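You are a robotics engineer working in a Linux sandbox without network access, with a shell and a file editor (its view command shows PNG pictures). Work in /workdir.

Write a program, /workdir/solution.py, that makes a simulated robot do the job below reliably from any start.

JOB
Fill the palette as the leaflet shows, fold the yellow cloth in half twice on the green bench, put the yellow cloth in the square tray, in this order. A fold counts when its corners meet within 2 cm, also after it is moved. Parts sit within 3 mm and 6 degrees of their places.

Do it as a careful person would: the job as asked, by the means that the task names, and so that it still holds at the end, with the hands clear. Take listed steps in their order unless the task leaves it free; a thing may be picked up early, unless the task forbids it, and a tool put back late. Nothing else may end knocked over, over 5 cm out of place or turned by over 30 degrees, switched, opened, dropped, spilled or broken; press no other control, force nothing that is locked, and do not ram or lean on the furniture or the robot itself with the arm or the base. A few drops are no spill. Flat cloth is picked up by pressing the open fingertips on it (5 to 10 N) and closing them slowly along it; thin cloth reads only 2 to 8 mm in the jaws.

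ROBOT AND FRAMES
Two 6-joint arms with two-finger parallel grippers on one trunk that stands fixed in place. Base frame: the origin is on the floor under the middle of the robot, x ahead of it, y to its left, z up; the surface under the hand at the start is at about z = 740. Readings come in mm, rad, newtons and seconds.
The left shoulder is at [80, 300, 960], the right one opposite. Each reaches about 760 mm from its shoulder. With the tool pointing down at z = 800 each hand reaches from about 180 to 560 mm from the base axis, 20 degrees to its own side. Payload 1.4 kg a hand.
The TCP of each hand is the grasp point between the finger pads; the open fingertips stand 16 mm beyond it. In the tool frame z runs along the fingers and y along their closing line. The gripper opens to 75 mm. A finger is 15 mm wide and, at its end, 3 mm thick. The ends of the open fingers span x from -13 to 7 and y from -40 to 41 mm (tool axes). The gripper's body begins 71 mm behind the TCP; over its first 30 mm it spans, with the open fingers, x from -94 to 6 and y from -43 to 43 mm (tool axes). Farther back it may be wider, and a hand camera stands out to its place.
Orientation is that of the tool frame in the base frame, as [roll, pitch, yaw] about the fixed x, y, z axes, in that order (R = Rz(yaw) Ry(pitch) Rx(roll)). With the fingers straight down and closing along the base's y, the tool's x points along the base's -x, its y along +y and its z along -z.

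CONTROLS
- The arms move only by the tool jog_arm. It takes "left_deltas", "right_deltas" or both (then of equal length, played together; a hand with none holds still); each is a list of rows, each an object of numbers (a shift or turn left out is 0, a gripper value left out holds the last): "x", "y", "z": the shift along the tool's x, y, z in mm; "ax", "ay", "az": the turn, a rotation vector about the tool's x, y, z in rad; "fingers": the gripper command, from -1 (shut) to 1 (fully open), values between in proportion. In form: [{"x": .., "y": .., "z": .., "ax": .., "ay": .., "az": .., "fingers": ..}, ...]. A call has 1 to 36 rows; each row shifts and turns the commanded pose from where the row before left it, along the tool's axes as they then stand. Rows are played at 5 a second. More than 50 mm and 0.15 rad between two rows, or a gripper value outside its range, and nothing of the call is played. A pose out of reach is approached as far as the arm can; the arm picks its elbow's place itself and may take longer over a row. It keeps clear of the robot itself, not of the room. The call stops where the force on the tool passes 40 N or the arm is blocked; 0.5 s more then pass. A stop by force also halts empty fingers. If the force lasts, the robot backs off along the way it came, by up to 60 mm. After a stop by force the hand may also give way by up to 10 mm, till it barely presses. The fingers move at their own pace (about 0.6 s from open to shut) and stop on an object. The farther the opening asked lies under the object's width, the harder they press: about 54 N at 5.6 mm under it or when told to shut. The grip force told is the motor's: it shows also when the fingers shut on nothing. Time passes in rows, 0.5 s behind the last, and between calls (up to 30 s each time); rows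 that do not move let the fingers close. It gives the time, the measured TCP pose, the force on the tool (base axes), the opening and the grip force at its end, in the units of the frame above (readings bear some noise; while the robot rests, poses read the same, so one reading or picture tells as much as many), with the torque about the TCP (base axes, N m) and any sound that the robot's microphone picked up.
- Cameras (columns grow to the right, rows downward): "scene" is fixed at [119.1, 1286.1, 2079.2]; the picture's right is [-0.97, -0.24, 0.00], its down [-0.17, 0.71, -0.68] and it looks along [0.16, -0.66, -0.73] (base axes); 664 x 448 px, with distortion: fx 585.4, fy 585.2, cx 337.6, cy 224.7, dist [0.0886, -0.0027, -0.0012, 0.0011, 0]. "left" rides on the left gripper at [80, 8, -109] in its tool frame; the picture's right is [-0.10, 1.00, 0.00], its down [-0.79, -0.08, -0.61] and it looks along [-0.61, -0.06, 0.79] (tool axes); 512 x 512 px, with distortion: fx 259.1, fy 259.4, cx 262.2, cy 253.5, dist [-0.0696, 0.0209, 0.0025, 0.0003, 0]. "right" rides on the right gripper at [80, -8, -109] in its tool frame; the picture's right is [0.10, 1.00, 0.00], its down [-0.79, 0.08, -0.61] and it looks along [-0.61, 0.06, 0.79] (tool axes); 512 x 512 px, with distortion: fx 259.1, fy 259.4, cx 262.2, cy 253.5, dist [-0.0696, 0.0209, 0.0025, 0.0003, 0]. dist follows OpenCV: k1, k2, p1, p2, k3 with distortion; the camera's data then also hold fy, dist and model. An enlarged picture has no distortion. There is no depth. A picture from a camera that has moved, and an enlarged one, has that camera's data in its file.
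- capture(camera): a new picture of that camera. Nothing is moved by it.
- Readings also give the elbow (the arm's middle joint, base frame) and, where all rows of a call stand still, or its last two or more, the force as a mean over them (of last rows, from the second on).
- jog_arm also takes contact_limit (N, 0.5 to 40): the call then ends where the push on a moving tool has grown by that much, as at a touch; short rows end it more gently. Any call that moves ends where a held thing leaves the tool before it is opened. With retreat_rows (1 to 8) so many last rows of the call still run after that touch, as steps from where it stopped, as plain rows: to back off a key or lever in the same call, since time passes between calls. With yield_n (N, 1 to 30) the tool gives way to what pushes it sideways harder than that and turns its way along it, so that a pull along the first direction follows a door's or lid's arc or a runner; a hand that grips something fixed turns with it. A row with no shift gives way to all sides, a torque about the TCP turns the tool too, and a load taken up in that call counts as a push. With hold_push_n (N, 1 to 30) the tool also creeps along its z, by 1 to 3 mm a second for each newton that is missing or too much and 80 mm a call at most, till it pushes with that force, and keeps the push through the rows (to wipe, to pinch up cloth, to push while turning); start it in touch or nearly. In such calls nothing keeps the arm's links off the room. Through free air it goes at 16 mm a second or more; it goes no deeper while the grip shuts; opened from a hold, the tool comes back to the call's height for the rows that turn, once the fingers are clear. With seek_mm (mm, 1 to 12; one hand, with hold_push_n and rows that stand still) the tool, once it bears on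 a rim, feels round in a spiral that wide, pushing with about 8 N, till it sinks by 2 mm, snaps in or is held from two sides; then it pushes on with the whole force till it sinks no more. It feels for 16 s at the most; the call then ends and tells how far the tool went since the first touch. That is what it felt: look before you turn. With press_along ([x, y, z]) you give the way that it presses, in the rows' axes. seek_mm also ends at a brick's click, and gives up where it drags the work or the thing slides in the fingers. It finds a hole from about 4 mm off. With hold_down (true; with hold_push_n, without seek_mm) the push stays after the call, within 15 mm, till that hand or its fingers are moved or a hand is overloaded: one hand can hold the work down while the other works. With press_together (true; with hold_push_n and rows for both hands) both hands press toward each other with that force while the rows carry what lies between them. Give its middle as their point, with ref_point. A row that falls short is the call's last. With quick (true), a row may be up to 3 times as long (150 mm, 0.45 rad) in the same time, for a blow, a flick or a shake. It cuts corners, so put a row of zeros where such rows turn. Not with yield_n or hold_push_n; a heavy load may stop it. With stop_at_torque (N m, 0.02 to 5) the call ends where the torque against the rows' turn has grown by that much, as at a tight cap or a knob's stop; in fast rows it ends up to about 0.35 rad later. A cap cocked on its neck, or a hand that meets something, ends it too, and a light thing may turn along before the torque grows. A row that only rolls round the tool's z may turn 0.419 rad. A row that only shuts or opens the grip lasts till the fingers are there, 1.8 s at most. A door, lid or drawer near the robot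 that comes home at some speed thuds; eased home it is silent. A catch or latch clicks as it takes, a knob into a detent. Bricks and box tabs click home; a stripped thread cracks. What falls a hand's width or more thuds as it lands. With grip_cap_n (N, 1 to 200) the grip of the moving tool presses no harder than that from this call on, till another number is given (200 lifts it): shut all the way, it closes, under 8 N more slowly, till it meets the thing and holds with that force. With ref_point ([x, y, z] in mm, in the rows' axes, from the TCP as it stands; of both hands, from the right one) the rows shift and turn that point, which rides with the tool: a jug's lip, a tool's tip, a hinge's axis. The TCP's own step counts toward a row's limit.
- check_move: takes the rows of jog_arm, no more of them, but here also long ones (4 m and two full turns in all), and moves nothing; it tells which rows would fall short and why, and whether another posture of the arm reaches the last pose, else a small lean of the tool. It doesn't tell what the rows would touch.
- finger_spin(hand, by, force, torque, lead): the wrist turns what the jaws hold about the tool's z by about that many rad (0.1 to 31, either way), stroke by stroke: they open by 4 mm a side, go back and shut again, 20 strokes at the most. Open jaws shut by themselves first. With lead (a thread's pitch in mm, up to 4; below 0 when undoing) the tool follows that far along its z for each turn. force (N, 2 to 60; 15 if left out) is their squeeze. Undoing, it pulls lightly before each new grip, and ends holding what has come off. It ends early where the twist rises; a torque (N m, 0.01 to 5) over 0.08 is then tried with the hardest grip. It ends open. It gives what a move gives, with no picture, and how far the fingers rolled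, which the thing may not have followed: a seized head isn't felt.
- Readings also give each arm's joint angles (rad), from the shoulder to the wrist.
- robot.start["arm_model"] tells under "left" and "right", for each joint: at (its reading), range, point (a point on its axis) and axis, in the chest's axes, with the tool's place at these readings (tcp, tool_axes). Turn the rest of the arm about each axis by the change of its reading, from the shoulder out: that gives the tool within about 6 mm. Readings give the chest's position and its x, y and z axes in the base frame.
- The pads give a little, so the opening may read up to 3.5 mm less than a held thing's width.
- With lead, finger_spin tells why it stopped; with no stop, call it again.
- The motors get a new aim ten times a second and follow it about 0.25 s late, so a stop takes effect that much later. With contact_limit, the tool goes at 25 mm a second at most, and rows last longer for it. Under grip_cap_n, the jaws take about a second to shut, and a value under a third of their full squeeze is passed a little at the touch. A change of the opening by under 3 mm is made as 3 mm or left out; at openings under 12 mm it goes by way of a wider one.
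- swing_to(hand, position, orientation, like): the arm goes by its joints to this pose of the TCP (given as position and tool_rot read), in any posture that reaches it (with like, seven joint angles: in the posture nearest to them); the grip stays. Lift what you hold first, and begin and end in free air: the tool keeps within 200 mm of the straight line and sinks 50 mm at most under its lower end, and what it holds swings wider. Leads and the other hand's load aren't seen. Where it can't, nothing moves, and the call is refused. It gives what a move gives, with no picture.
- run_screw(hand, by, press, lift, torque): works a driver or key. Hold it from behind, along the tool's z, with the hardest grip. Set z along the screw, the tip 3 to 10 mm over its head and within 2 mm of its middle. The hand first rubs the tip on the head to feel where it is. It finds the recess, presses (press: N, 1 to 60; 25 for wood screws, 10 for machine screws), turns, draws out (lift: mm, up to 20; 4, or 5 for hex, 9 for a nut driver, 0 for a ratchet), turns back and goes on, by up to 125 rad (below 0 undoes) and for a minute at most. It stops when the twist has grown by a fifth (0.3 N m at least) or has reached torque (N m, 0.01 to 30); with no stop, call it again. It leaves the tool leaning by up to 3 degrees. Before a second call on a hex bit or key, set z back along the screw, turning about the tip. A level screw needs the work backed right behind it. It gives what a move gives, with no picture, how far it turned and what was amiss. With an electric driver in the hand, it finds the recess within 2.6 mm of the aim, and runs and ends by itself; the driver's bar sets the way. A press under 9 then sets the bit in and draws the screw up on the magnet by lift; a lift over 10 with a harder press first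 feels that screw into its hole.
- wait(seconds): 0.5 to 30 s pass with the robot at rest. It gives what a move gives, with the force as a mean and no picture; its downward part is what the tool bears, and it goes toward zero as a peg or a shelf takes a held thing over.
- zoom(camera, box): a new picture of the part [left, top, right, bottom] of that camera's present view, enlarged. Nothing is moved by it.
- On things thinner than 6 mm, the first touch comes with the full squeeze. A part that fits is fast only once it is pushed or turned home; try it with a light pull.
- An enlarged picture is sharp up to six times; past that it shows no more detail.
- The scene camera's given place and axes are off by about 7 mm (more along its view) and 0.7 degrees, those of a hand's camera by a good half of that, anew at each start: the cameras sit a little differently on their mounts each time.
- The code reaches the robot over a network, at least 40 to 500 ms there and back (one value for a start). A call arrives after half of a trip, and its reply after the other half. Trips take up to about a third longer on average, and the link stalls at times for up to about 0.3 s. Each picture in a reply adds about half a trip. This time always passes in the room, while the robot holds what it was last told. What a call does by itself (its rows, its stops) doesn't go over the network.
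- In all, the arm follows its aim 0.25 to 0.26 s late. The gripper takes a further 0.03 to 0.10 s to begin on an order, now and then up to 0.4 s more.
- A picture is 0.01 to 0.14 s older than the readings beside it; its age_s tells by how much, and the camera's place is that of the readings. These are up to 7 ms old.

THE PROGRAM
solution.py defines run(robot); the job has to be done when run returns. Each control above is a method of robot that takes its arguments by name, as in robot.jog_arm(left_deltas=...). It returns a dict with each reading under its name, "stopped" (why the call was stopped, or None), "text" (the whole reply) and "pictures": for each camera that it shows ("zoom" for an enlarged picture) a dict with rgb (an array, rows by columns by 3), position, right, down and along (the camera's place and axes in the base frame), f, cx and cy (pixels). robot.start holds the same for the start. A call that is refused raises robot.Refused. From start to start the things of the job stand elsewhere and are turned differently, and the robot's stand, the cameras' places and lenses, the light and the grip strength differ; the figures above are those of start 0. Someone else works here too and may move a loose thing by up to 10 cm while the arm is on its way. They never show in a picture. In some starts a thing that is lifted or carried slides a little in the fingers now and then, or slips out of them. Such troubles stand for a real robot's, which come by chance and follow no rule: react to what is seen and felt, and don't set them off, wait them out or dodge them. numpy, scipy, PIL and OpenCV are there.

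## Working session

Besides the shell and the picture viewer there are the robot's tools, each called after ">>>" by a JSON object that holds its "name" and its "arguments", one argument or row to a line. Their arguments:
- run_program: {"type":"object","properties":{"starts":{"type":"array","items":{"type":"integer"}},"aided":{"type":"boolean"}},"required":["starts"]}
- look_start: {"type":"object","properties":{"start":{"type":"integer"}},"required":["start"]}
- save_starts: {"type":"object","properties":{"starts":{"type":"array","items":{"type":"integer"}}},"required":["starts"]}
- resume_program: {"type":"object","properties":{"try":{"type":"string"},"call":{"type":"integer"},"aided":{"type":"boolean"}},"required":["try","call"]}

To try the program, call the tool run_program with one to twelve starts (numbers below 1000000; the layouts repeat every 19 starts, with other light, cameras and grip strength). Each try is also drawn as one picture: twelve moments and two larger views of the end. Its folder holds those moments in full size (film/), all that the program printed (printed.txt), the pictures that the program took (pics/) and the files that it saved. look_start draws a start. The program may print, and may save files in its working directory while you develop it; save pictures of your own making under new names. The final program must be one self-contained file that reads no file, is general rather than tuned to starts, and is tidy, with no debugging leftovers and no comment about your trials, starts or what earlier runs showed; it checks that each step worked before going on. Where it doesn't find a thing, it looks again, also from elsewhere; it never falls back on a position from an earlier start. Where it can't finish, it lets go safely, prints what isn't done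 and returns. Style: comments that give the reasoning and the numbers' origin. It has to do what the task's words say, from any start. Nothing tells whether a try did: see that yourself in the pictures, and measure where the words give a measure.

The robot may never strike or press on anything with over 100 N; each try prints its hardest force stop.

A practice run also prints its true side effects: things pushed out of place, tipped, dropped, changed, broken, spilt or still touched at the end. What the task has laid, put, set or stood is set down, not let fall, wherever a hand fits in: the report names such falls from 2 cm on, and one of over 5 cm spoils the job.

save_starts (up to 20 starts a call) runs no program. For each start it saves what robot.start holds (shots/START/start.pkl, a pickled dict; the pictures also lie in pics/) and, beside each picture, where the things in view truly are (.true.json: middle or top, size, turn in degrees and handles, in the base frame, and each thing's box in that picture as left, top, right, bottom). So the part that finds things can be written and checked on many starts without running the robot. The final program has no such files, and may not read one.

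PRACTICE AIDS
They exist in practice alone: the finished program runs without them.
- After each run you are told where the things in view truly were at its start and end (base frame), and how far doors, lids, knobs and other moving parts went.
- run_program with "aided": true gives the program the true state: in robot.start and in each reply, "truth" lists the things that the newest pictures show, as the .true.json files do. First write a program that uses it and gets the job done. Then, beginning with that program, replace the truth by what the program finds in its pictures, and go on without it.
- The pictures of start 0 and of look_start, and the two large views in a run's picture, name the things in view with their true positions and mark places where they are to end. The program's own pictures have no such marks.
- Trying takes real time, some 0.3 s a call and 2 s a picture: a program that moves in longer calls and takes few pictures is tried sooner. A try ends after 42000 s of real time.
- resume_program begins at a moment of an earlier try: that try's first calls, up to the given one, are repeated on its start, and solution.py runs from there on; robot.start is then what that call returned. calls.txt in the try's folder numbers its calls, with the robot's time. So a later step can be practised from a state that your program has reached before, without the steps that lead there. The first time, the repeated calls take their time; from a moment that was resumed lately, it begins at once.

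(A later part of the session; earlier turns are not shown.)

```bash
cd /workdir && for s in 21 9 13 17; do echo "=== $s"; cat runs/028_start$s/notes.txt | cut -c1-260; done
```

```text
=== 21
room [437.5  24.8 740. ] 12 85 tray [ 328. -216.  745.] 47 47
room [437.5  24.1 740. ] 12 37 tray [ 328. -264.  745.] 0 0
SEEN [[369, 46, 741], [443, -25, 741], [477, -25, 741], [461, 190, 741]] d [ 34 103 129 171 216 216] 0.28 801.0
  area 0.29 True [252. 148. 252. 148.] call 50 log 16 t 55.0
     [462.5 192.2] h -4 doubt 0.2 true 3
     [363.2  83.3] h 10 doubt 1.0 true 38
     [441.  -53.7] h 45 doubt 4.1 true 29
     [478.9 -26.2] h 0 doubt 2.9 true 2
     [395.9 -42.7] h 0 doubt 2.6 true 50
     [538.9 165.2] h 0 doubt 2.8 true 82
     [464.1  30.8] h 0 doubt 12.0 true 57
NEAR False False
PAIR 0 1 [(np.True_, np.float64(1.5), 3, 3), (False, np.float32(1.1), 2, 5)]
  sight right False [473.4 -22.  740. ] [-4.7 -4.5  0. ] true [ 3.6 -3.   1. ] log 16
  pinch right slid [ 1.4  2.4 -2.1] w 1.6 1.6 lean 0.35 yaw 89 held [ 9.2  0.1 12.3]
  sight left True [462.5 192.2 740. ] [-0.6 -2.8  0. ] true [-1.5 -2.2  1. ] log 17
  pinch left slid [ 0.1 -3.8  3.5] w 2.1 2.1 lean 0.14 yaw -28 held [17.6  0.3  1.8]
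  hang [[316, 195, 783], [330, -100, 759], [334, -134, 1053], [339, 176, 1059]] d [278 296 296 310 408 426] 0.11 1064.0
  half 145
  laid [[316, 199, 771], [296, -102, 741], [574, -131, 763], [569, 175, 774]] d [254 280 303 306 390 419] 0.85 779.0
SEEN [[316, 198, 772], [298, -103, 741], [604, -118, 754], [612, 189, 744]] d [297 303 307 307 428 429] 0.96 772.0
  area 1.03 True [315.8 320.2 315.8 320.2] call 94 log 22 t 116.0
     [609.4 189.4] h 13 doubt 1.4 true 3
     [ 299.6 -103.6] h 3 doubt 0.3 true 2
     [ 607.1 -115.6] h 12 doubt 1.5 true 4
     [323. 199.] h 0 doubt 1.8 true 7
NEAR True True
  sight left True [323. 199. 740.] [-13.5 -15.1   0. ] true [-7. -1. 32.] log 22
  pinch left slid [ 6.5 -0.2  3.2] w 2.6 2.6 lean 0.0 yaw -94 held [41.7 18.6  6.4]
  sight right True [ 299.6 -103.6  740. ] [-9.4 13.6  0. ] true [-10.6  14.6   1. ] log 23
  pinch right slid [8.2 2.7 1. ] w 2.3 2.1 lean 0.14 yaw 86 held [22.8  5.  11.2]
  hang [[297, 179, 1022], [297, -112, 1048], [294, -120, 769], [319, 184, 771]] d [252 279 292 305 392 406] 0.11 1067.0
  half 116
  back [[430, 187, 808], [421, -113, 826], [295, -118, 741], [308, 182, 755]] d [133 152 301 301 324 340] 0.53 842.0
  target left [308.3 179.3 755. ] err [ 0.3 -2.7 -0. ] single [array([ -9. ,  -6.1, -13.5]), array([ -5.6,  -7.2, -13.5])] miss 0.3 log 24
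  target right [ 296.1 -117.4  739.9] err [ 1.1  0.6 -1.1] single [array([ 2.8, -0.6,  0.5]), array([1.6, 0.3, 0.5])] miss 0.6 log 25
  over [[340, 193, 744], [308, -107, 753], [293, -119, 741], [307, 182, 754]] d [ 23  36 289 302 302 316] 0.44 775.0
   tips [array([323.7, 145.7, 754. ]), array([314.9, -85.5, 753.7])] excess 7.8
SEEN [[338, 197, 744], [297, -106, 750], [293, -119, 741], [304, 181, 753]] d [ 16  39 287 300 306 319] 0.47 776.0
  area 0.50 True [318. 158. 318. 158.] call 138 log 32 t 179.7
     [450.  167.5] h 14 doubt 1.8 true 116
     [304.1 180.8] h 6 doubt 1.3 true 0
     [ 441.6 -119.7] h 20 doubt 1.5 true 145
     [ 295.8 -120.5] h 3 doubt 0.8 true 3
     [338.7 195.6] h 4 doubt 1.7 true 2
     [395.9 187.7] h 21 doubt 3.9 true 59
     [387.2 202.5] h 5 doubt 3.9 true 50
     [446.1 -79.2] h 13 doubt 5.5 true 152
     [298.4 -61.1] h -0 doubt 12.5 true 45
FOLD1 [[338, 197, 744], [297, -106, 750], [293, -119, 741], [304, 181, 753]] d [ 16  39 287 300 306 319] 0.47 776.0
  rim [ 375. -124.  740.] [-1.3  3.8  1.5] log 32
  PLOUGH 42 slid [ 4.1 12.6 -1.9] w 3.1 2.9 [[-2, -6, -1], [29, -10, -8], [39, -11, 9], [-2, -1, -3]] log 33
  hang [[297, -106, 773], [322, -134, 1030], [352, -142, 1034], [366, -98, 741]] d [ 31  76 260 269 295 297] 0.1 1073.0
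  back [[290, -80, 744], [310, 10, 820], [345, -8, 811], [359, -136, 741]] d [ 40  89 113 119 147 173] 0.28 843.0
  hem2 [array([279.8, -84.2, 741.5]), array([281.2, -78.6, 741.5])] (array([282.2, -75.4, 756.8]), np.float64(0.8616292376640722)) log 35
  held off [-42.  -30.4 -23.2] low [[290.0, -80.0, 744.0], [359.0, -136.0, 741.0]]
  over [[290, -81, 741], [318, -95, 747], [313, -95, 745], [359, -136, 741]] d [ 5 27 32 58 62 88] 0.22 791.0
   tips [365.8 -91.1 756.5]
SEEN [[289, -81, 742], [319, -94, 748], [313, -94, 746], [359, -136, 741]] d [ 6 28 33 58 62 89] 0.22 791.0
  area 0.23 True [161.9 177.1 161.9 177.1] call 177 log 42 t 237.8
     [305.7 -97. ] h 13 doubt 1.0 true 8
     [ 364.5 -152.5] h 8 doubt 1.4 true 17
     [286.2  24.5] h 12 doubt 1.3 true 106
     [439.    6.9] h -0 doubt 1.7 true 157
     [435.3 -88.4] h 28 doubt 3.3 true 90
     [286.5 -92.3] h -0 doubt 2.8 true 12
     [ 414.3 -138.3] h -0 doubt 3.7 true 55
     [424.2 -51.7] h -0 doubt 5.1 true 107
FOLD2 [[289, -81, 742], [319, -94, 748], [313, -94, 746], [359, -136, 741]] d [ 6 28 33 58 62 89] 0.22 791.0
=== 9
room [437.5  27.9 740. ] 6 68 tray [ 394. -240.  745.] 18 18
SEEN [[364, 108, 741], [425, 18, 741], [474, 13, 741], [548, 186, 743]] d [ 49 109 145 188 200 208] 0.24 791.0
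  area 0.26 True [165.9 226.8 165.9 226.8] call 26 log 10 t 25.8
     [477.5  11.6] h -5 doubt 0.5 true 4
     [378.5 150.4] h 8 doubt 0.5 true 45
     [553.  188.3] h -2 doubt 0.7 true 6
     [456.4  22.5] h 0 doubt 1.5 true 20
     [403.8 -14.9] h 9 doubt 2.3 true 39
     [551.4  88.8] h -0 doubt 4.3 true 97
     [426.1  15.8] h -2 doubt 5.5 true 2
     [407.2 156.9] h -0 doubt 7.3 true 65
     [438.7  45.6] h -0 doubt 13.7 true 31
NEAR False False
PAIR 0 1 [(np.True_, np.float64(1.4), 3, 6), (False, np.float32(1.3), 2, 8)]
  sight right False [466.6  15.2 740. ] [-3.2 -0.7  0. ] true [ 7.4 -2.2  1. ] log 10
  pinch right slid [4.9 5.8 2.8] w 2.8 2.8 lean 0.63 yaw 77 held [16.1 -2.7  8.6]
  sight left True [553.  188.3 740. ] [-5.  -4.2  0. ] true [-5.  -2.3  3. ] log 11
  pinch left slid [ 8.4 -3.9  4.4] w 1.9 1.9 lean 0.35 yaw -73 held [16.2 10.9  5.5]
  hang [[322, 168, 748], [312, -107, 765], [337, -130, 1053], [350, 160, 1042]] d [276 290 290 295 387 427] 0.09 1063.0
  half 136
  laid [[285, 182, 741], [320, -112, 762], [577, -127, 769], [580, 159, 751]] d [258 287 296 297 376 426] 0.86 778.0
SEEN [[286, 182, 741], [320, -112, 762], [597, -118, 772], [601, 177, 741]] d [277 297 297 315 404 433] 0.91 772.0
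  area 0.99 True [314.1 321.6 314.1 321.6] call 69 log 16 t 98.7
     [288.3 181.6] h -3 doubt 0.0 true 2
     [ 324.7 -131.9] h -0 doubt 1.6 true 20
     [ 314.7 -110.2] h 0 doubt 1.7 true 6
     [ 601.  -119.5] h 26 doubt 3.9 true 4
     [605.9 179.3] h -5 doubt 2.4 true 5
NEAR True True
  sight left True [288.3 181.6 740. ] [-2.4 -1.   0. ] true [-2.3  0.4  1. ] log 16
  pinch left slid [10.5 -1.1  3.8] w 2.5 2.5 lean 0.07 yaw -83 held [21.5 -0.5 10.2]
  sight right True [ 324.7 -131.9  740. ] None true [-6.7 19.9 23. ] log 17
TROUBLE the cloth isn't where it was [('take', 1892), ('catch', 1871)]
SEEN [[281, 181, 743], [318, -112, 763], [603, -111, 771], [588, 184, 741]] d [285 296 297 307 401 436] 0.91 771.0
  area 0.99 True [311.  327.5 311.  327.5] call 101 log 26 t 146.6
     [593.8 188.3] h -7 doubt 3.4 true 7
     [ 311.8 -109.8] h 0 doubt 2.1 true 7
     [283.5 179.1] h 0 doubt 2.3 true 3
     [ 607.3 -111.9] h 25 doubt 3.5 true 4
NEAR True True
  sight left True [283.5 179.1 740. ] [-3.8  0.1  0. ] true [-2.5  1.9  3. ] log 26
  pinch left slid [8.6 0.6 3.4] w 2.5 2.5 lean 0.0 yaw -84 held [21.  -0.9 15.2]
  sight right True [ 311.8 -109.8  740. ] [-4.1 15.5  0. ] true [ 4.2 -2.2 23. ] log 27
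  pinch right slid [9.7 5.9 2.5] w 2.5 2.5 lean 0.21 yaw 96 held [33.4 21.2 -6.6]
  hang [[302, 165, 1044], [272, -123, 1052], [312, -111, 771], [283, 157, 766]] d [270 279 284 290 388 400] 0.14 1065.0
  half 116
  back [[425, 164, 822], [404, -126, 824], [346, -112, 766], [297, 155, 741]] d [ 83 152 273 291 292 312] 0.53 841.0
  target left [291.3 169.3 747.5] err [-5.7 14.3  6.5] single [array([-10.8,  11.8,   0.5]), array([-8.6, 11.9,  0.5])] miss 0.3 log 28
  target right [ 303.9 -128.1  777.8] err [-42.1 -16.1  12.8] single [array([-73.3,  -2.3, -23.5]), array([-60.2,   2.9, -23.5])] miss 0.4 log 29
  over [[314, 154, 749], [336, -104, 762], [345, -112, 763], [296, 155, 741]] d [ 12  20 259 263 268 272] 0.43 787.0
   tips [array([318.8, 133.3, 753.5]), array([357.9, -83.1, 754.6])] excess 0
SEEN [[312, 152, 750], [333, -107, 761], [344, -116, 762], [294, 154, 741]] d [ 14  20 260 265 270 275] 0.43 785.0
  area 0.46 True [312.1 156.3 312.1 156.3] call 143 log 36 t 215.0
     [429.7 171.8] h 1 doubt 0.4 true 119
     [294.5 172.4] h 4 doubt 1.5 true 18
     [ 292.8 -107.4] h 11 doubt 2.9 true 40
     [ 428.7 -123.2] h 41 doubt 6.7 true 85
     [ 369.4 -118.7] h -0 doubt 8.1 true 26
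FOLD1 [[312, 152, 750], [333, -107, 761], [344, -116, 762], [294, 154, 741]] d [ 14  20 260 265 270 275] 0.43 785.0
=== 13
room [437.5  73.1 740. ] 66 142 tray [ 283. -156.  745.] 61 61
room [437.5  73.8 740. ] 66 82 tray [ 283. -216.  745.] 0 0
SEEN [[350, 165, 741], [386, 59, 741], [440, 40, 741], [502, 245, 741]] d [ 57 112 154 172 214 219] 0.27 802.0
  area 0.27 True [247.1 165.3 247.1 165.3] call 53 log 16 t 54.9
     [371.6 196.8] h 5 doubt 1.3 true 38
     [506.5 247.4] h -8 doubt 0.1 true 5
     [351.9  35.5] h 14 doubt 1.7 true 41
     [447.1 219.5] h 7 doubt 2.3 true 61
     [541.6 166.8] h 24 doubt 3.5 true 88
     [363.4  23.3] h -0 doubt 3.1 true 42
     [566.3 158.2] h 0 doubt 3.5 true 108
     [443.3  40.6] h -11 doubt 6.4 true 3
     [429.9  53.6] h 10 doubt 7.9 true 17
     [352.2 165.3] h -0 doubt 8.5 true 2
NEAR False False
PAIR 0 1 [(np.True_, np.float64(1.5), 3, 5), (False, 1.5, 2, 5)]
  sight right False [435.1  40.6 740. ] [-4.9  2.8  0. ] true [ 4.9 -0.6  1. ] log 16
  pinch right slid [ 6.1  6.3 -0. ] w 2.2 2.2 lean 0.63 yaw 58 held [ 7.7 -1.5  1. ]
  sight left True [506.5 247.4 740. ] [-4.  -1.6  0. ] true [-4.5 -2.4  1. ] log 17
  pinch left slid [ 3.7 -0.5 -0.3] w 7.3 7.0 lean 0.14 yaw -63 held [18.4  7.4  7.2]
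  hang [[313, 179, 767], [376, -20, 799], [336, -77, 1064], [347, 214, 1049]] d [211 274 286 292 344 393] 0.1 1089.0
  half 133
  laid [[293, 208, 742], [355, -18, 742], [575, -76, 778], [583, 213, 763]] d [230 234 289 291 325 402] 0.8 802.0
SEEN [[293, 208, 742], [355, -18, 742], [581, -76, 741], [606, 213, 741]] d [233 234 290 313 341 404] 0.87 771.0
  area 0.92 True [299.2 315.  299.2 315. ] call 93 log 22 t 114.3
     [292.9 207.8] h -6 doubt 0.2 true 0
     [605.4 218.1] h 2 doubt 1.0 true 5
     [305.5 -43.3] h 5 doubt 0.9 true 56
     [603.3 -72.5] h 0 doubt 2.2 true 23
     [591.8 218.1] h 0 doubt 3.9 true 15
     [579.3 -73.5] h -4 doubt 5.1 true 3
NEAR False False
PAIR 0 -1 [(np.True_, np.float64(1.5), 0, 2), (np.True_, np.float64(1.3), 1, 56)]
  sight left True [292.9 207.8 740. ] [ 1.6 -2.3  0. ] true [0.1 0.2 2. ] log 22
  pinch left slid [10.4 -2.2  1.5] w 2.6 2.6 lean 0.21 yaw -89 held [30.6  3.6  2.6]
  sight right True [305.5 -43.3 740. ] [-5.5 14.6  0. ] true [53.5 26.3  1. ] log 23
  pinch right slid [4.6 5.8 0.9] w 2.2 2.2 lean 0.21 yaw 82 held [  5.4 -38.6  18.1]
  hang [[539, 201, 1060], [514, -35, 999], [529, -68, 759], [554, 201, 772]] d [243 245 270 288 330 404] 0.14 1064.0
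  half 100
  laid [[313, 195, 771], [321, -42, 741], [587, -98, 741], [576, 208, 741]] d [239 265 272 306 357 402] 0.85 780.0
SEEN [[269, 195, 749], [327, -40, 742], [587, -99, 741], [576, 208, 741]] d [242 267 307 307 351 433] 0.9 758.0
  area 0.94 True [311.2 307.8 311.2 307.8] call 131 log 28 t 172.8
     [586.4 -99.2] h -1 doubt 1.0 true 1
     [574.1 214. ] h 4 doubt 1.1 true 6
     [266.1 195.9] h -3 doubt 1.8 true 3
     [567.9 201.7] h -0 doubt 3.3 true 10
     [285.2 -46.6] h 1 doubt 3.0 true 42
NEAR False False
PAIR 0 1 [(np.True_, np.float64(1.2), 3, 6), (np.True_, np.float64(1.3), 2, 1)]
  sight left True [574.1 214.  740. ] [ 2.6 -5.8  0. ] true [ 1.9 -6.   1. ] log 28
  pinch left slid [ 3.5  1.9 -1.6] w 2.4 2.2 lean 0.0 yaw -90 held [19.8  7.3 15.8]
  sight right True [586.4 -99.2 740. ] [ 0.5 -2.1  0. ] true [ 3.6 -3.8  1. ] log 29
  pinch right slid [14.4  8.6 -0.8] w 2.0 2.0 lean 0.49 yaw 78 held [16.4 -0.6 -8.4]
  hang [[352, 246, 770], [337, -47, 752], [335, -86, 1062], [347, 230, 1047]] d [278 294 312 317 405 442] 0.08 1065.0
  half 139
  laid [[297, 241, 751], [287, -64, 750], [573, -90, 772], [585, 224, 763]] d [288 289 305 314 415 431] 0.92 782.0
SEEN [[297, 241, 751], [287, -64, 750], [595, -86, 742], [605, 228, 741]] d [305 308 309 314 432 443] 0.99 751.0
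  area 1.05 True [318.8 317.3 318.8 317.3] call 173 log 34 t 234.6
     [299.5 243.1] h -0 doubt 0.8 true 3
     [600.6 -86.6] h -4 doubt 0.3 true 6
     [287.8 -68.1] h 6 doubt 1.0 true 4
     [601.9 233.4] h 6 doubt 1.2 true 6
NEAR True True
  sight left True [299.5 243.1 740. ] [-2.8 -7.4  0. ] true [-2.5 -2.1 11. ] log 34
  pinch left slid [10.6 -0.6  0.2] w 2.6 2.4 lean 0.0 yaw -92 held [26.9  2.7  5.3]
  sight right True [287.8 -68.1 740. ] [-5.1 10.5  0. ] true [-5.8  8.1 10. ] log 35
  pinch right slid [1.  1.6 0.5] w 2.2 2.2 lean 0.14 yaw 88 held [24.1 14.2 11. ]
  hang [[307, 222, 1060], [289, -72, 1050], [260, -86, 773], [262, 222, 771]] d [279 292 295 308 406 424] 0.12 1069.0
  half 125
  back [[432, 225, 834], [416, -75, 831], [304, -86, 746], [305, 224, 757]] d [141 149 300 310 327 348] 0.57 843.0
  target left [305.  221.7 756. ] err [ 0.  -2.3 -1. ] single [array([-10.9,  -7.6, -15.5]), array([ -7.2,  -8.4, -15.5])] miss 0.3 log 36
  target right [305.8 -85.7 746.3] err [1.8 0.3 0.3] single [array([-1. ,  1. , -4.5]), array([-0.7,  2.8, -4.5])] miss 0.7 log 37
  over [[318, 219, 759], [311, -80, 757], [297, -89, 747], [302, 224, 757]] d [ 17  19 299 304 309 313] 0.5 773.0
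   tips [array([324.3, 192.3, 754.2]), array([323.7, -55.5, 754.4])] excess 3.5
SEEN [[296, 221, 753], [304, -81, 749], [296, -88, 748], [295, 225, 751]] d [  5  11 302 306 309 313] 0.52 759.0
  area 0.52 True [321.  158.1 321.  158.1] call 218 log 44 t 298.6
     [295.  226.7] h 1 doubt 0.4 true 2
     [453.4 -88.2] h 10 doubt 0.8 true 150
     [448.7 232.7] h -5 doubt 0.2 true 153
     [298.9 -91.6] h 5 doubt 0.9 true 5
     [319.9 -81.4] h 25 doubt 4.6 true 16
     [453.5 -47.8] h 1 doubt 58.4 true 153
FOLD1 [[296, 221, 753], [304, -81, 749], [296, -88, 748], [295, 225, 751]] d [  5  11 302 306 309 313] 0.52 759.0
  rim [377.1 -93.5 740. ] [1.7 3.7 1.5] log 44
  call 227 jog_arm stopped in row 5 (right hand): the force on the tool passed its limit at 40 N (the readings are from after the stop); the commanded pose is now the measured one [('stopped in row 5 (right hand)', 'the force on the tool passed its limit at 40
  PLOUGH 50 slid [ 1.   4.4 -1.7] w 2.4 2.4 [[1, -6, 0], [6, -11, 1], [-2, -7, -2], [1, -6, 0]] log 45
  hang [[389, -61, 755], [336, -70, 1006], [402, -57, 879], [380, -8, 746]] d [ 55 125 143 144 257 271] 0.14 1069.0
  back [[359, -62, 741], [350, 50, 804], [357, 42, 743], [380, -10, 741]] d [ 56  57  62  92 104 129] 0.23 850.0
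=== 17
room [437.5  54.2 740. ] 50 59 tray [ 355. -252.  745.] 1 1
SEEN [[380, 107, 741], [446, 21, 741], [498, 16, 741], [501, 206, 755]] d [ 52 108 149 157 191 194] 0.24 794.0
  area 0.25 True [158.9 228.8 158.9 228.8] call 26 log 10 t 24.2
     [389.6 142.5] h 11 doubt 0.5 true 37
     [429.9 -18.9] h 3 doubt 1.5 true 43
     [558.1 153.2] h 24 doubt 2.6 true 78
     [506.6 208.8] h 7 doubt 2.9 true 6
     [374.2 113.2] h -0 doubt 5.1 true 8
     [501.8  15.1] h -3 doubt 6.2 true 4
     [448.1  16.2] h 0 doubt 7.1 true 5
NEAR False False
PAIR 0 1 [(False, np.float32(0.7), 3, 18), (False, 1.5, 2, 4)]
  sight left False [511.6 205.9 740. ] [ -6.8 -12.3   0. ] true [-10.6   0.1  15. ] log 10
  call 35 jog_arm stopped in row 15 (left hand): the held thing left the tool; the commanded pose is now the measured one [('stopped in row 15 (left hand)', 'the held thing left the tool; the commanded pose is now the measured one')]
  pinch left slid [-0.4  0.1  1.2] w 2.4 2.4 lean 0.21 yaw -94 held [ 0.4 -0.6 -1.6]
  sight right False [493.6  16.1 740. ] [-0.6 -2.9  0. ] true [ 8.4 -2.1  1. ] log 11
  pinch right slid [ 5.3  1.9 -0.2] w 1.6 1.6 lean 0.49 yaw 78 held [ 9.  -1.5 13.5]
  hang [[303, 202, 784], [337, -78, 777], [333, -87, 1051], [335, 193, 1066]] d [274 280 282 284 395 396] 0.1 1073.0
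  half 136
  laid [[325, 245, 741], [289, -65, 741], [577, -87, 768], [576, 187, 784]] d [261 274 290 312 384 418] 0.85 791.0
SEEN [[325, 245, 741], [289, -65, 741], [595, -98, 743], [617, 189, 764]] d [289 298 308 312 415 437] 0.94 769.0
  area 1.01 True [317.9 317.5 317.9 317.5] call 71 log 16 t 83.6
     [326.2 245. ] h 0 doubt 0.9 true 1
     [292.5 -67.4] h 1 doubt 0.5 true 4
     [602.5 -97.5] h 0 doubt 2.3 true 7
     [622.5 188.5] h 17 doubt 4.1 true 6
     [600.1 200.2] h -0 doubt 5.7 true 20
NEAR True True
  sight left True [326.2 245.  740. ] [-0.8 -3.5  0. ] true [-1.2 -0.   1. ] log 16
  pinch left slid [10.7 -0.7  2.8] w 2.2 2.2 lean 0.0 yaw -96 held [20.  -0.1  4.6]
  sight right True [292.5 -67.4 740. ] [-7.7  8.8  0. ] true [-7.5  9.4  1. ] log 17
  pinch right slid [9.4 2.3 2.2] w 2.2 2.2 lean 0.14 yaw 84 held [22.8  8.6 14.9]
  hang [[300, 202, 1057], [292, -96, 1043], [259, -100, 769], [278, 203, 770]] d [276 288 298 304 405 419] 0.12 1065.0
  half 131
  back [[430, 205, 838], [420, -95, 827], [302, -99, 741], [320, 211, 741]] d [146 147 300 311 333 344] 0.56 842.0
  target left [322.4 208.1 745.1] err [ 2.4 -2.9  4.1] single [array([ 0.3, -4.2,  0.5]), array([ 0.7, -4.6,  0.5])] miss 0.1 log 18
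  target right [302.9 -99.3 741. ] err [ 0.9 -0.3 -0. ] single [array([ 1.8, -0.9,  0.5]), array([ 0.7, -0.2,  0.5])] miss 0.5 log 19
  over [[340, 203, 764], [313, -97, 752], [291, -99, 741], [318, 212, 741]] d [ 25  33 301 307 309 312] 0.51 768.0
   tips [array([338.7, 182.7, 754.6]), array([322.2, -75.1, 753.3])] excess 0
SEEN [[317, 200, 756], [302, -96, 745], [290, -99, 741], [319, 212, 741]] d [ 13  19 297 301 308 312] 0.51 758.0
  area 0.54 True [324.6 158.  324.6 158. ] call 117 log 26 t 143.1
     [ 449.6 -117.5] h 3 doubt 0.3 true 149
     [321.7 212.2] h -2 doubt 0.4 true 3
     [294.1 -99.4] h -2 doubt 1.9 true 4
     [473.8 202.5] h 9 doubt 1.0 true 155
     [311.3 -90.2] h 30 doubt 4.9 true 11
     [453.7 -76.7] h -1 doubt 21.3 true 153
     [320.3 188.7] h 0 doubt 77.4 true 12
FOLD1 [[317, 200, 756], [302, -96, 745], [290, -99, 741], [319, 212, 741]] d [ 13  19 297 301 308 312] 0.51 758.0
  rim [ 371.4 -113.6  740. ] [1.4 2.8 1.5] log 26
  PLOUGH 50 slid [ 2.2 11.1 -0.5] w 4.8 4.8 [[0, -3, -1], [10, -2, 1], [13, -6, 0], [1, -2, 0]] log 27
  hang [[339, -26, 760], [319, -90, 1017], [335, -96, 1011], [345, -49, 752]] d [ 18  25 261 263 266 269] 0.08 1073.0
  back [[316, -33, 741], [328, 34, 806], [338, 23, 808], [341, -65, 741]] d [ 15  41  90  94 111 119] 0.26 847.0
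  hem2 [array([321.2, -54.7, 741.5]), array([320.8, -52.2, 741.5])] (array([319.8, -49.9, 750.6]), np.float64(0.3144874401985504)) log 29
  held off [-48.5 -21.5 -23.3] low [[317.0, -33.0, 741.0], [341.0, -67.0, 741.0]]
  over [[314, -51, 741], [319, -40, 746], [336, -19, 756], [344, -91, 742]] d [13 29 42 50 57 74] 0.22 774.0
   tips [377.5 -31.9 756.3]
SEEN [[315, -51, 741], [317, -41, 748], [336, -20, 757], [331, -90, 746]] d [12 30 41 42 51 71] 0.24 773.0
  area 0.26 True [176.5 176.1 176.5 176.1] call 158 log 36 t 199.1
     [300.2  89.6] h 5 doubt 0.4 true 115
     [332.5 -92.3] h 3 doubt 1.3 true 3
     [456.9 -28.5] h 18 doubt 3.7 true 121
     [409.9 -80.3] h 9 doubt 2.0 true 79
     [472.   52.2] h -0 doubt 2.3 true 154
     [444.5 -55.9] h -0 doubt 5.2 true 114
     [458.9 -13. ] h 0 doubt 77.4 true 123
FOLD2 [[315, -51, 741], [317, -41, 748], [336, -20, 757], [331, -90, 746]] d [12 30 41 42 51 71] 0.24 773.0
```

```bash
cd /workdir && cat src/70_fold.py
```

```text
# ------------------------------------------------------------------ spreading and folding the cloth

PRESS = 7.0   # N, within the 5 to 10 that flat cloth needs
BEYOND = 6.0  # the outer finger stands on the bench this far beyond the cloth, and ploughs its rim into the jaws
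ASIDE = 25.0  # an edge is held this far from its corner
TAB = 18.0    # once it is let go, the rim lies this far ahead of the fingertips
PARTINGS = np.array([level(angle) for angle in np.pi / 2 + 0.15 * np.arange(-8, 9)])
# More lean toward the other hand, and lean away from the robot.
EASINGS = sorted(((lean, out) for lean in np.arange(-0.5, 0.8, 0.1) for out in np.arange(0, 1.0, 0.1)), key=lambda easing: abs(easing[0]) + easing[1])


def extents(arm, T):
    """How far a hand, its wrist and its shoulder reach toward the other arm's side, for each of the PARTINGS."""
    wrist = apply(arm.read_of(T), -WRIST_TO_TCP)
    along = arm.side * np.vstack([apply(T, hand_points(42)), wrist, arm.base]) @ PARTINGS.T
    along[-2:] -= 75  # with a gap of 35 mm, the wrists stay 10 mm farther apart than the robot demands
    return -along.min(0)


class Hold:
    """Where the fingertips are to stand at an end of the cloth, and along which heading the jaws close there."""

    def __init__(self, end, turn):
        """At a flat corner they plough the edge that leaves its diagonal at `turn`; anything else they take from both sides."""
        self.end, self.lean = end, 0.0
        if end.flat:
            self.opening, self.aside, self.across = 36.0, ASIDE, heading(end.inward) - turn
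            self.tips = end.point + level(heading(end.inward) + turn) * ASIDE + level(self.across) * (self.opening / 2 - BEYOND)
        else:
            self.opening, self.aside, self.across = 44.0, 11.0, heading(end.inward) + np.pi / 2
            self.tips = end.point + end.inward * self.aside

    def moved_by(self, view):
        """How far from its place a picture from close by shows the end; None if it isn't there."""
        end = self.end
        last = outermost(view, end.point, -end.inward, 32)
        if last is not None and not end.flat:
            places = yellow_near(view, last, 36) - last
            aside = places[places @ end.inward < 17] @ level(self.across)
            last = last + level(self.across) * (aside.min() + aside.max()) / 2
            self.opening = np.clip(np.ptp(aside) + 14, 34, 56)
        return None if last is None else at_height(last - end.point, 0)


def pitched(T, way, angle):
    """A pose turned about its fingertips, so that the hand leans toward a level direction."""
    return on_tips(tips_of(T), rot(np.cross(UP, way) * angle) @ T[:3, :3])


class Folder:
    """Spreads the cloth between palette and tray, folds it twice and lays it in the tray."""

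    def __init__(self, rig, palette):
        self.rig, self.palette = rig, palette
        self.bench = self.tray = self.tray_home = self.cloth = None
        self.place = None  # the middle of the spread cloth
        self.line = None   # the y midway between the hands that hold it
        self.holds, self.tried = {}, []

    # ---- making room

    def make_room(self):
        """Chooses where the cloth is to lie, and slides the tray out of the way."""
        for _ in range(3):
            bench = self.bench = survey(self.rig, self.palette)
            self.tray = find_tray(bench.views)
            self.tray_home = self.tray if self.tray_home is None else self.tray_home
            points = bench.grid.points(BENCH)
            x = max(bench.near + 35, 285) + SIDE / 2
            off_tray = np.abs(apply(inverse(self.tray), points)[..., :2]).max(2) > TRAY_HALF + 25
            things = bench.palette | bench.large | ndimage.binary_opening(bench.wood & off_tray & (bench.to_cloth > 12), iterations=4)
            things |= DEV_PANS(points)
            beside = points[things & (abs(points[..., 0] - x) < SIDE / 2 + 10) & (points[..., 1] > 0) & (points[..., 0] > bench.near + 15)]
            tray = tray_corners(self.tray)[:, 1]
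            # The bench seems up to 15 mm longer than it is.
            spare = max(0, tray.min() - bench.right_end - 18)
            left, right = beside[:, 1].min(initial=400) - SIDE / 2 - 25, tray.max() + SIDE / 2 + 30
            y = min(left, np.clip(right, 0, 40))
            if y < right - spare:
                y = min(right - spare, (left + right - spare) / 2)
            self.place, needed = np.array([x, y, BENCH]), min(spare, right - y + 10)
            note('room', self.place, round(left), round(right), 'tray', self.tray[:3, 3], round(spare), round(needed))
            if needed < 20:
                return
            slide_tray(self.rig, bench, self.tray, np.array([0, -needed, 0]))
        raise Disturbed("the tray doesn't make way")

    # ---- taking hold

    def ways_to(self, arm, hold):
        """The poses, each with its cost, in which the fingers come down on a hold beside the palette and the tray."""
        ways = []
        for turn in (0, 0.2, -0.2) if hold.end.flat else (0, 0.3, -0.3, 0.6, -0.6, 0.9, -0.9):
            for cost, T in stances(self.bench, arm, hold.tips, hold.across + turn):
                fingers = apply(T, finger_points(hold.opening))
                on_palette = within(*apply(inverse(self.palette), fingers).T[:2], np.add(PALETTE_HALF, 3))
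                on_wall = abs(np.abs(apply(inverse(self.tray), fingers)[:, :2]).max(1) - TRAY_HALF + 3) < 8
                if not (on_palette | on_wall).any():
                    ways.append((cost + 0.9 * abs(turn), T))
        return ways

    def grips_for(self, holds):
        """The cheapest stances ({arm: pose}) for two holds ({arm: Hold}) that leave a gap between the hands, or None."""
        costs, poses = [], []
        for arm, hold in holds.items():
            # Each hand has to face the other's hold, or the edge between them twists.
            line = unit(holds[self.rig.other(arm)].tips - hold.tips)
            ways = [(cost, T) for cost, T in self.ways_to(arm, hold) if level(yaw_of(T)) @ line > -0.2]
            costs.append([cost for cost, _ in ways])
            poses.append([T for _, T in ways])
        if not all(poses):
            return None
        reach = [np.array([extents(arm, T) for T in each]) for arm, each in zip(holds, poses)]
        cost = np.add.outer(*costs)
        cost[(reach[0][:, None] + reach[1][None]).min(2) > -35] = np.inf
        best = np.unravel_index(cost.argmin(), cost.shape)
        return {arm: each[index] for arm, each, index in zip(holds, poses, best)} if cost[best] < np.inf else None

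    def pairs(self):
        """Pairs of ends, the likeliest neighbouring corners first: (holds, 1 if the cloth lies on the robot's side of them, else -1)."""
        cloth, pairs = self.cloth, []
        ends = cloth.ends()
        for left, right in ((a, b) for a in ends for b in ends if a.point[1] > b.point[1] + 60):
            line = right.point - left.point
            beyond = np.mean((cloth.points - left.point) @ np.cross(UP, line) > 0)
            # Neighbours are at most a side apart, and have most of the cloth on one side of their line.
            cost = 3.5 * max(0, min(beyond, 1 - beyond) - 0.2) + 4 * (norm(line) > SIDE + 25) - norm(line) / 180
            cost += 1.2 * max(0, abs(heading(line) + np.pi / 2) - 0.4) + (beyond > 0.5) * (1.2 if cloth.area < 0.6 * SIDE ** 2 else 0)
            cost += sum(0.4 * any(norm(end.point - point) < 50 for point in self.tried) - end.merit for end in (left, right))
            way = 1 if beyond < 0.5 else -1
            pairs.append((cost, {self.rig.left: Hold(left, way * np.pi / 4), self.rig.right: Hold(right, -way * np.pi / 4)}, way))
        return [pair[1:] for pair in sorted(pairs, key=lambda pair: pair[0])]

    def catch(self, arm, T, hold):
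        """Pinches an end of the cloth, after a close look at it, till the jaws hold it."""
        rig = self.rig
        for attempt in range(3):
            rig.move(arm, above(arm, BENCH + 40, T), opening=hold.opening)
            moved = hold.moved_by(rig.look(arm, hold.end.point, 140))
            note('  sight', arm.name, hold.end.flat, hold.end.point, moved, 'true', min(own() - hold.end.point, key=norm), 'log', len(LOG) - 1)
            if moved is None:
                raise Disturbed("the cloth isn't where it was")
            T, hold.end.point = shifted(T, moved), hold.end.point + moved
            pinch(rig, {arm: T}, hold.opening, PRESS)
            slid, w0 = tips_of(arm.pose) - tips_of(T), arm.width
            rig.play({arm: [above(arm, BENCH + 22, arm.pose)]}, step=10)
            note('  pinch', arm.name, 'slid', slid, 'w', w0, arm.width, 'lean', round(np.arccos(-T[2, 2]), 2), 'yaw', round(yaw_of(T) / DEG), 'held', min(apply(inverse(arm.pose), own()), key=norm))
            if arm.width > 1.2:
                hold.lean = np.arcsin(T[:3, 2] @ level(yaw_of(T)))
                self.holds[arm] = hold
                return
            rig.fingers([arm], 30, 2)
            rig.move(arm, above(arm, BENCH + 40, arm.pose), step=15)
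            T, hold.opening = shifted(T, (level(hold.across) if hold.end.flat else hold.end.inward) * 3), hold.opening + 6
        raise Disturbed("the jaws don't catch the cloth")

    def take(self, grips, holds):
        """Brings the hands in from their own sides, and takes both holds, the doubtful one first."""
        wide = {arm: arm.within_reach(shifted(T, [0, arm.side * 50, 110])) for arm, T in grips.items()}
        self.rig.move_both({arm: [above(arm), wide[arm], above(arm, BENCH + 70, T)] for arm, T in grips.items()}, opening=40)
        self.holds = {}
        for arm in sorted(grips, key=lambda arm: holds[arm].end.flat):
            self.catch(arm, grips[arm], holds[arm])

    def let_go(self, arms, opening=30):
        self.rig.fingers(arms, opening, 2)
        self.rig.move_both({arm: [above(arm, tips_of(arm.pose)[2] + 45, arm.pose)] for arm in arms}, step=20)

    def put_down(self):
        """After a mishap: lowers what the hands still hold onto the middle of the bench, and lets go of it."""
        rig = self.rig
        holding = [arm for arm in rig.arms if arm.opening == 0 and arm.width > 0.3 and tips_of(arm.pose)[2] > BENCH + 60]
        if holding:
            half = np.clip(self.span() / 2, 90, 120) if len(holding) == 2 else 0
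            if len(holding) == 1:
                idle = rig.other(holding[0])
                rig.move(idle, above(idle), parked(idle), opening=40)
            rig.play({arm: [leaning(arm, self.place + [x, arm.side * half, up], -arm.side * (np.pi / 2 if half else 0), 0.03)
                            for x, up in ((-100, 240), (60, 25))] for arm in holding}, step=30)
        self.let_go(rig.arms)

    def span(self):
        return norm(tips_of(self.rig.left.pose) - tips_of(self.rig.right.pose))

    def holding(self, arm, tips, along=0.0):
        """A hand's pose with the cloth between it and the other one; the held edge is square to the heading `along`."""
        for more, out in EASINGS:
            T = on_tips(tips, rot_y(-out) @ hand_down(along - arm.side * np.pi / 2, max(self.holds[arm].lean, 0.1) + more))
            if self.bench.allows(arm, T, BENCH + 38, 0.05, 0) and extents(arm, T)[len(PARTINGS) // 2] + arm.side * self.line < -17:
                return T
        raise Disturbed("the cloth's place is out of reach")

    def carry(self, half, *stations, step=25, **options):
        """Both hands go through stations (x, height over the bench), `half` to each side of the line."""
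        self.rig.move_both({arm: [self.holding(arm, np.array([x, self.line + arm.side * half, BENCH + up])) for x, up in stations]
                            for arm in self.rig.arms}, step=step, loaded=True, **options)
        if min(arm.width for arm in self.rig.arms) < 0.3:
            raise Disturbed("the cloth slipped out of a hand")

    def hang(self, x, half=None):
        """Lifts the cloth clear of the bench and, unless `half` is given, draws it taut; gives half the distance between the hands."""
        rig, known = self.rig, half
        self.line = self.place[1] - sum(arm.side * hold.aside for arm, hold in self.holds.items()) / 2
        half, middle = known or np.clip(self.span() / 2 - 8, 80, 110), np.mean([tips_of(arm.pose) for arm in rig.arms], axis=0)
        rig.move_both({arm: [above(arm, BENCH + 70, arm.pose)] for arm in rig.arms}, step=25)
        self.carry(half, (np.clip(middle[0], 340, 430), 190), (x, SIDE + 5), step=35)
        # The joints give about 1.5 mm a newton, so hands that stay 5 mm behind pull with some 3 N.
        while not known and half - self.span() / 2 < 5.5 and half < 150:
            half += 13
            self.carry(half, (x, SIDE + 5))
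        report('  hang'); note('  half', round(self.span() / 2))
        return known or self.span() / 2

    # ---- spreading

    def lay_out(self, half, way):
        """Swings the hanging cloth down away from the robot (way 1) or toward it, so that its hem trails out flat."""
        def at(along):
            return self.place[0] + way * (along - SIDE / 2)

        self.carry(half, (at(-30), 310), step=35)
        self.rig.wait(0.5)
        self.carry(half, (at(60), 275), (at(190), 150), (at(250), 65), step=45, quick=True)
        self.carry(half, (at(290), 20), step=30)
        report('  laid')
        self.tried = [tips_of(arm.pose) for arm in self.rig.arms]
        self.let_go(self.rig.arms)

    # ---- folding

    def near_edge(self):
        """The holds for the first fold, if the cloth lies open with two neighbouring corners toward the robot; else None."""
        frame = self.cloth.frame()
        left, right = (self.cloth.corner_near(point, 40) for point in (frame[3], frame[0]))
        if self.cloth.area < 0.8 * SIDE ** 2 or not (left and right):
            return None
        line = right.point - left.point
        if max(left.doubt, right.doubt) > 3 or abs(norm(line) - SIDE) > 22:
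            return None
        return {arm: Hold(End(corner.point, level(heading(line) + turn), 1, True), -arm.side * np.pi / 4)
                for arm, corner, turn in zip(self.rig.arms, (left, right), (np.pi / 4, 3 * np.pi / 4))}

    def fold_once(self):
        """Hangs the cloth from its near edge, lays the lower half away from the robot, and the upper half back onto it."""
        rig, hem = self.rig, self.place[0] - SIDE / 2 + 8
        half = self.hang(hem + 10, self.span() / 2 + 2)
        self.carry(half, (hem + 30, 262), (hem + 155, 140), (hem + 210, 90), (hem + 175, 98), (hem + 135, 88), step=24)
        report('  back')
        sightings = {arm: [] for arm in rig.arms}
        for reach in (60, 30):
            for arm, seen in sightings.items():
                guess = seen[0][1] if seen else np.array([hem - 8, self.place[1] + arm.side * SIDE / 2, BENCH])
                view = rig.look(arm, guess, 170)
                seen.append((view, outermost(view, guess, unit([-1, arm.side, 0]), reach)))
            if any(seen[-1][1] is None for seen in sightings.values()):
                note('  no hem'); return False
            if reach > 30:
                self.carry(half, (max(seen[0][1][0] for seen in sightings.values()) + 70, 52), step=20)
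        targets = {arm: crossing(seen)[0] for arm, seen in sightings.items()}
        targets = DEV_HEM(self, targets, sightings)
        along = heading(targets[rig.left] - targets[rig.right]) - np.pi / 2
        ahead, left = level(along), level(along + np.pi / 2)
        places = {arm: at_height(target, BENCH + 14) + ahead * TAB - left * arm.side * ASIDE for arm, target in targets.items()}
        excess = max(0, norm(places[rig.left] - places[rig.right]) / 2 - half)
        goals = {arm: self.holding(arm, place - left * arm.side * excess, along) for arm, place in places.items()}
        rig.move_both({arm: [shifted(T, ahead * 20 + UP * 22), T] for arm, T in goals.items()}, step=14)
        rig.settle(goals, 2, 2)
        report('  over'); note('   tips', [tips_of(arm.pose) for arm in goals], 'excess', round(excess, 1))
        self.let_go(rig.arms)
        return True

    def drawing(self, tips, way, pitch=0.0):
        """The right hand's pose with its fingertips at a point, drawing the cloth along `way`."""
        arm = self.rig.right
        for more, lean in EASINGS:
            T = pitched(on_tips(tips, hand_down(heading(way) + np.pi / 2, lean)), way, pitch + more * (tips[2] > BENCH + 35))
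            if self.bench.allows(arm, T, BENCH + 38, 0.05, 44):
                return T
        raise Disturbed("a point is out of reach")

    def plough(self, rim, way, opening, band=10):
        """The right hand takes all layers at a point of the rim, with `way` pointing out of the cloth."""
        rig, arm = self.rig, self.rig.right
        rig.move(rig.left, above(rig.left), parked(rig.left))
        for attempt in range(3):
            T = self.drawing(rim - way * (opening / 2 - BEYOND), way)
            rig.move(arm, above(arm, BENCH + 55), above(arm, BENCH + 55, T), opening=opening)
            seen = outermost(rig.look(arm, rim, 220), rim, way, 32, band)
            if seen is None:
                raise Disturbed("the cloth isn't where it was")
            note('  rim', rim, seen - rim, 'log', len(LOG) - 1); before = own()
            rim = rim + way * ((seen - rim) @ way) if band < 20 else at_height(seen, BENCH)
            T = self.drawing(rim - way * (opening / 2 - BEYOND), way)
            pinch(rig, {arm: T}, opening, PRESS + 2)
            slid, w0 = tips_of(arm.pose) - tips_of(T), arm.width
            start = at_height(tips_of(arm.pose), BENCH)
            rig.move(arm, self.drawing(start - way * 12 + UP * 35, way), step=15)
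            note('  PLOUGH', opening, 'slid', slid, 'w', w0, arm.width, (own() - before).astype(int).tolist(), 'log', len(LOG)); rig.look(arm, start, 260)
            if arm.width > 1.2:
                return start
            self.let_go([arm])
            opening += 8
        raise Disturbed("the jaws don't catch the cloth")

    def fold_again(self):
        """Hangs the doubled cloth from its right end, lays the lower half to the left, and the upper half back onto it."""
        rig, arm, frame = self.rig, self.rig.right, self.cloth.frame()
        way = unit(frame[0] + frame[1] - frame[2] - frame[3])
        start = self.plough((frame[0] + frame[1]) / 2, way, DEV_OPEN2())
        STATE['held'] = np.argsort(own()[:, 1])[:2]
        way = np.array([0, -1.0, 0])
        hem = np.array([self.place[0] - 60, self.place[1] - SIDE / 2 + 25, BENCH])

        def go(*stations, step=24):
            rig.move(arm, *[self.drawing(hem - way * along + UP * up, way) for along, up in stations], step=step)

        rig.move(arm, self.drawing(start - way * 60 + UP * 170, way), step=30)
        go((60, 310), (10, 310), step=30)
        rig.wait(1.0); report('  hang'); scene_at(rig, tips_of(arm.pose) - UP * 150, 480)
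        go((30, 262), (155, 140), (210, 90), (175, 98), (135, 88))
        report('  back'); sightings = []
        for reach in (60, 30):
            guess = sightings[0][1] if sightings else hem - [SIDE / 4, 8, 0]
            view = rig.look(arm, guess + [40, 0, 0], 300)
            sightings.append((view, outermost(view, guess, unit([-1, -1, 0]), reach)))
            if reach > 30:
                go((75, 58), step=20)
        note('  hem2', [s[1] for s in sightings], None if any(s[1] is None for s in sightings) else crossing(sightings), 'log', len(LOG) - 2)
        goal = self.drawing(DEV_GOAL2(self, way), way)
        rig.move(arm, shifted(goal, UP * 22 - way * 20), goal, step=14)
        rig.settle({arm: goal}, 2, 2)
        report('  over'); note('   tips', tips_of(arm.pose)); rig.look(arm, tips_of(arm.pose), 300)
        self.let_go([arm])

    def put_in_tray(self, how):
        """Lifts the folded cloth by its open end, and lays it down across the tray."""
        rig, arm, frame = self.rig, self.rig.right, self.cloth.frame()
        way, across = unit(frame[0] + frame[1] - frame[2] - frame[3]), -self.tray[:3, 1]
        length, reach = 150, 76
        if how == 'edge':
            start = self.plough((frame[0] + frame[1]) / 2, way, 50, 19)
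        elif how == 'near':
            start = self.plough(frame[0] * 0.7 + frame[1] * 0.3, way, 50, 19)
        else:
            way, across, length, reach = rot_z(-np.pi / 4) @ way, rot_z(-np.pi / 4) @ across, 212, 105
            start = self.plough(frame[0], way, 48, 40)
        end = self.tray[:3, 3] + across * (reach - TAB)
        if how == 'near':
            end = end - self.tray[:3, 0] * 30
        top = length + 25
        rig.move(arm, self.drawing(start - way * 40 + UP * (top - 40), way), self.drawing(start - way * 40 + UP * (top + 10), way),
                 self.drawing(end - across * (length - 40) + UP * (top + 5), across), step=25)
        rig.wait(1.0); report('  hang'); scene_at(rig, tips_of(arm.pose) - UP * 90, 400)
        rig.move(arm, *[self.drawing(end - across * back * length + UP * (18 + up * length), across) for back, up in ((0.72, 0.78), (0.45, 0.55), (0.15, 0.2), (0, 0))], step=20)
        report('  laid'); note('   tips', tips_of(arm.pose), 'tray', self.tray[:3, 3]); rig.look(arm)
        self.let_go([arm], 26)
```

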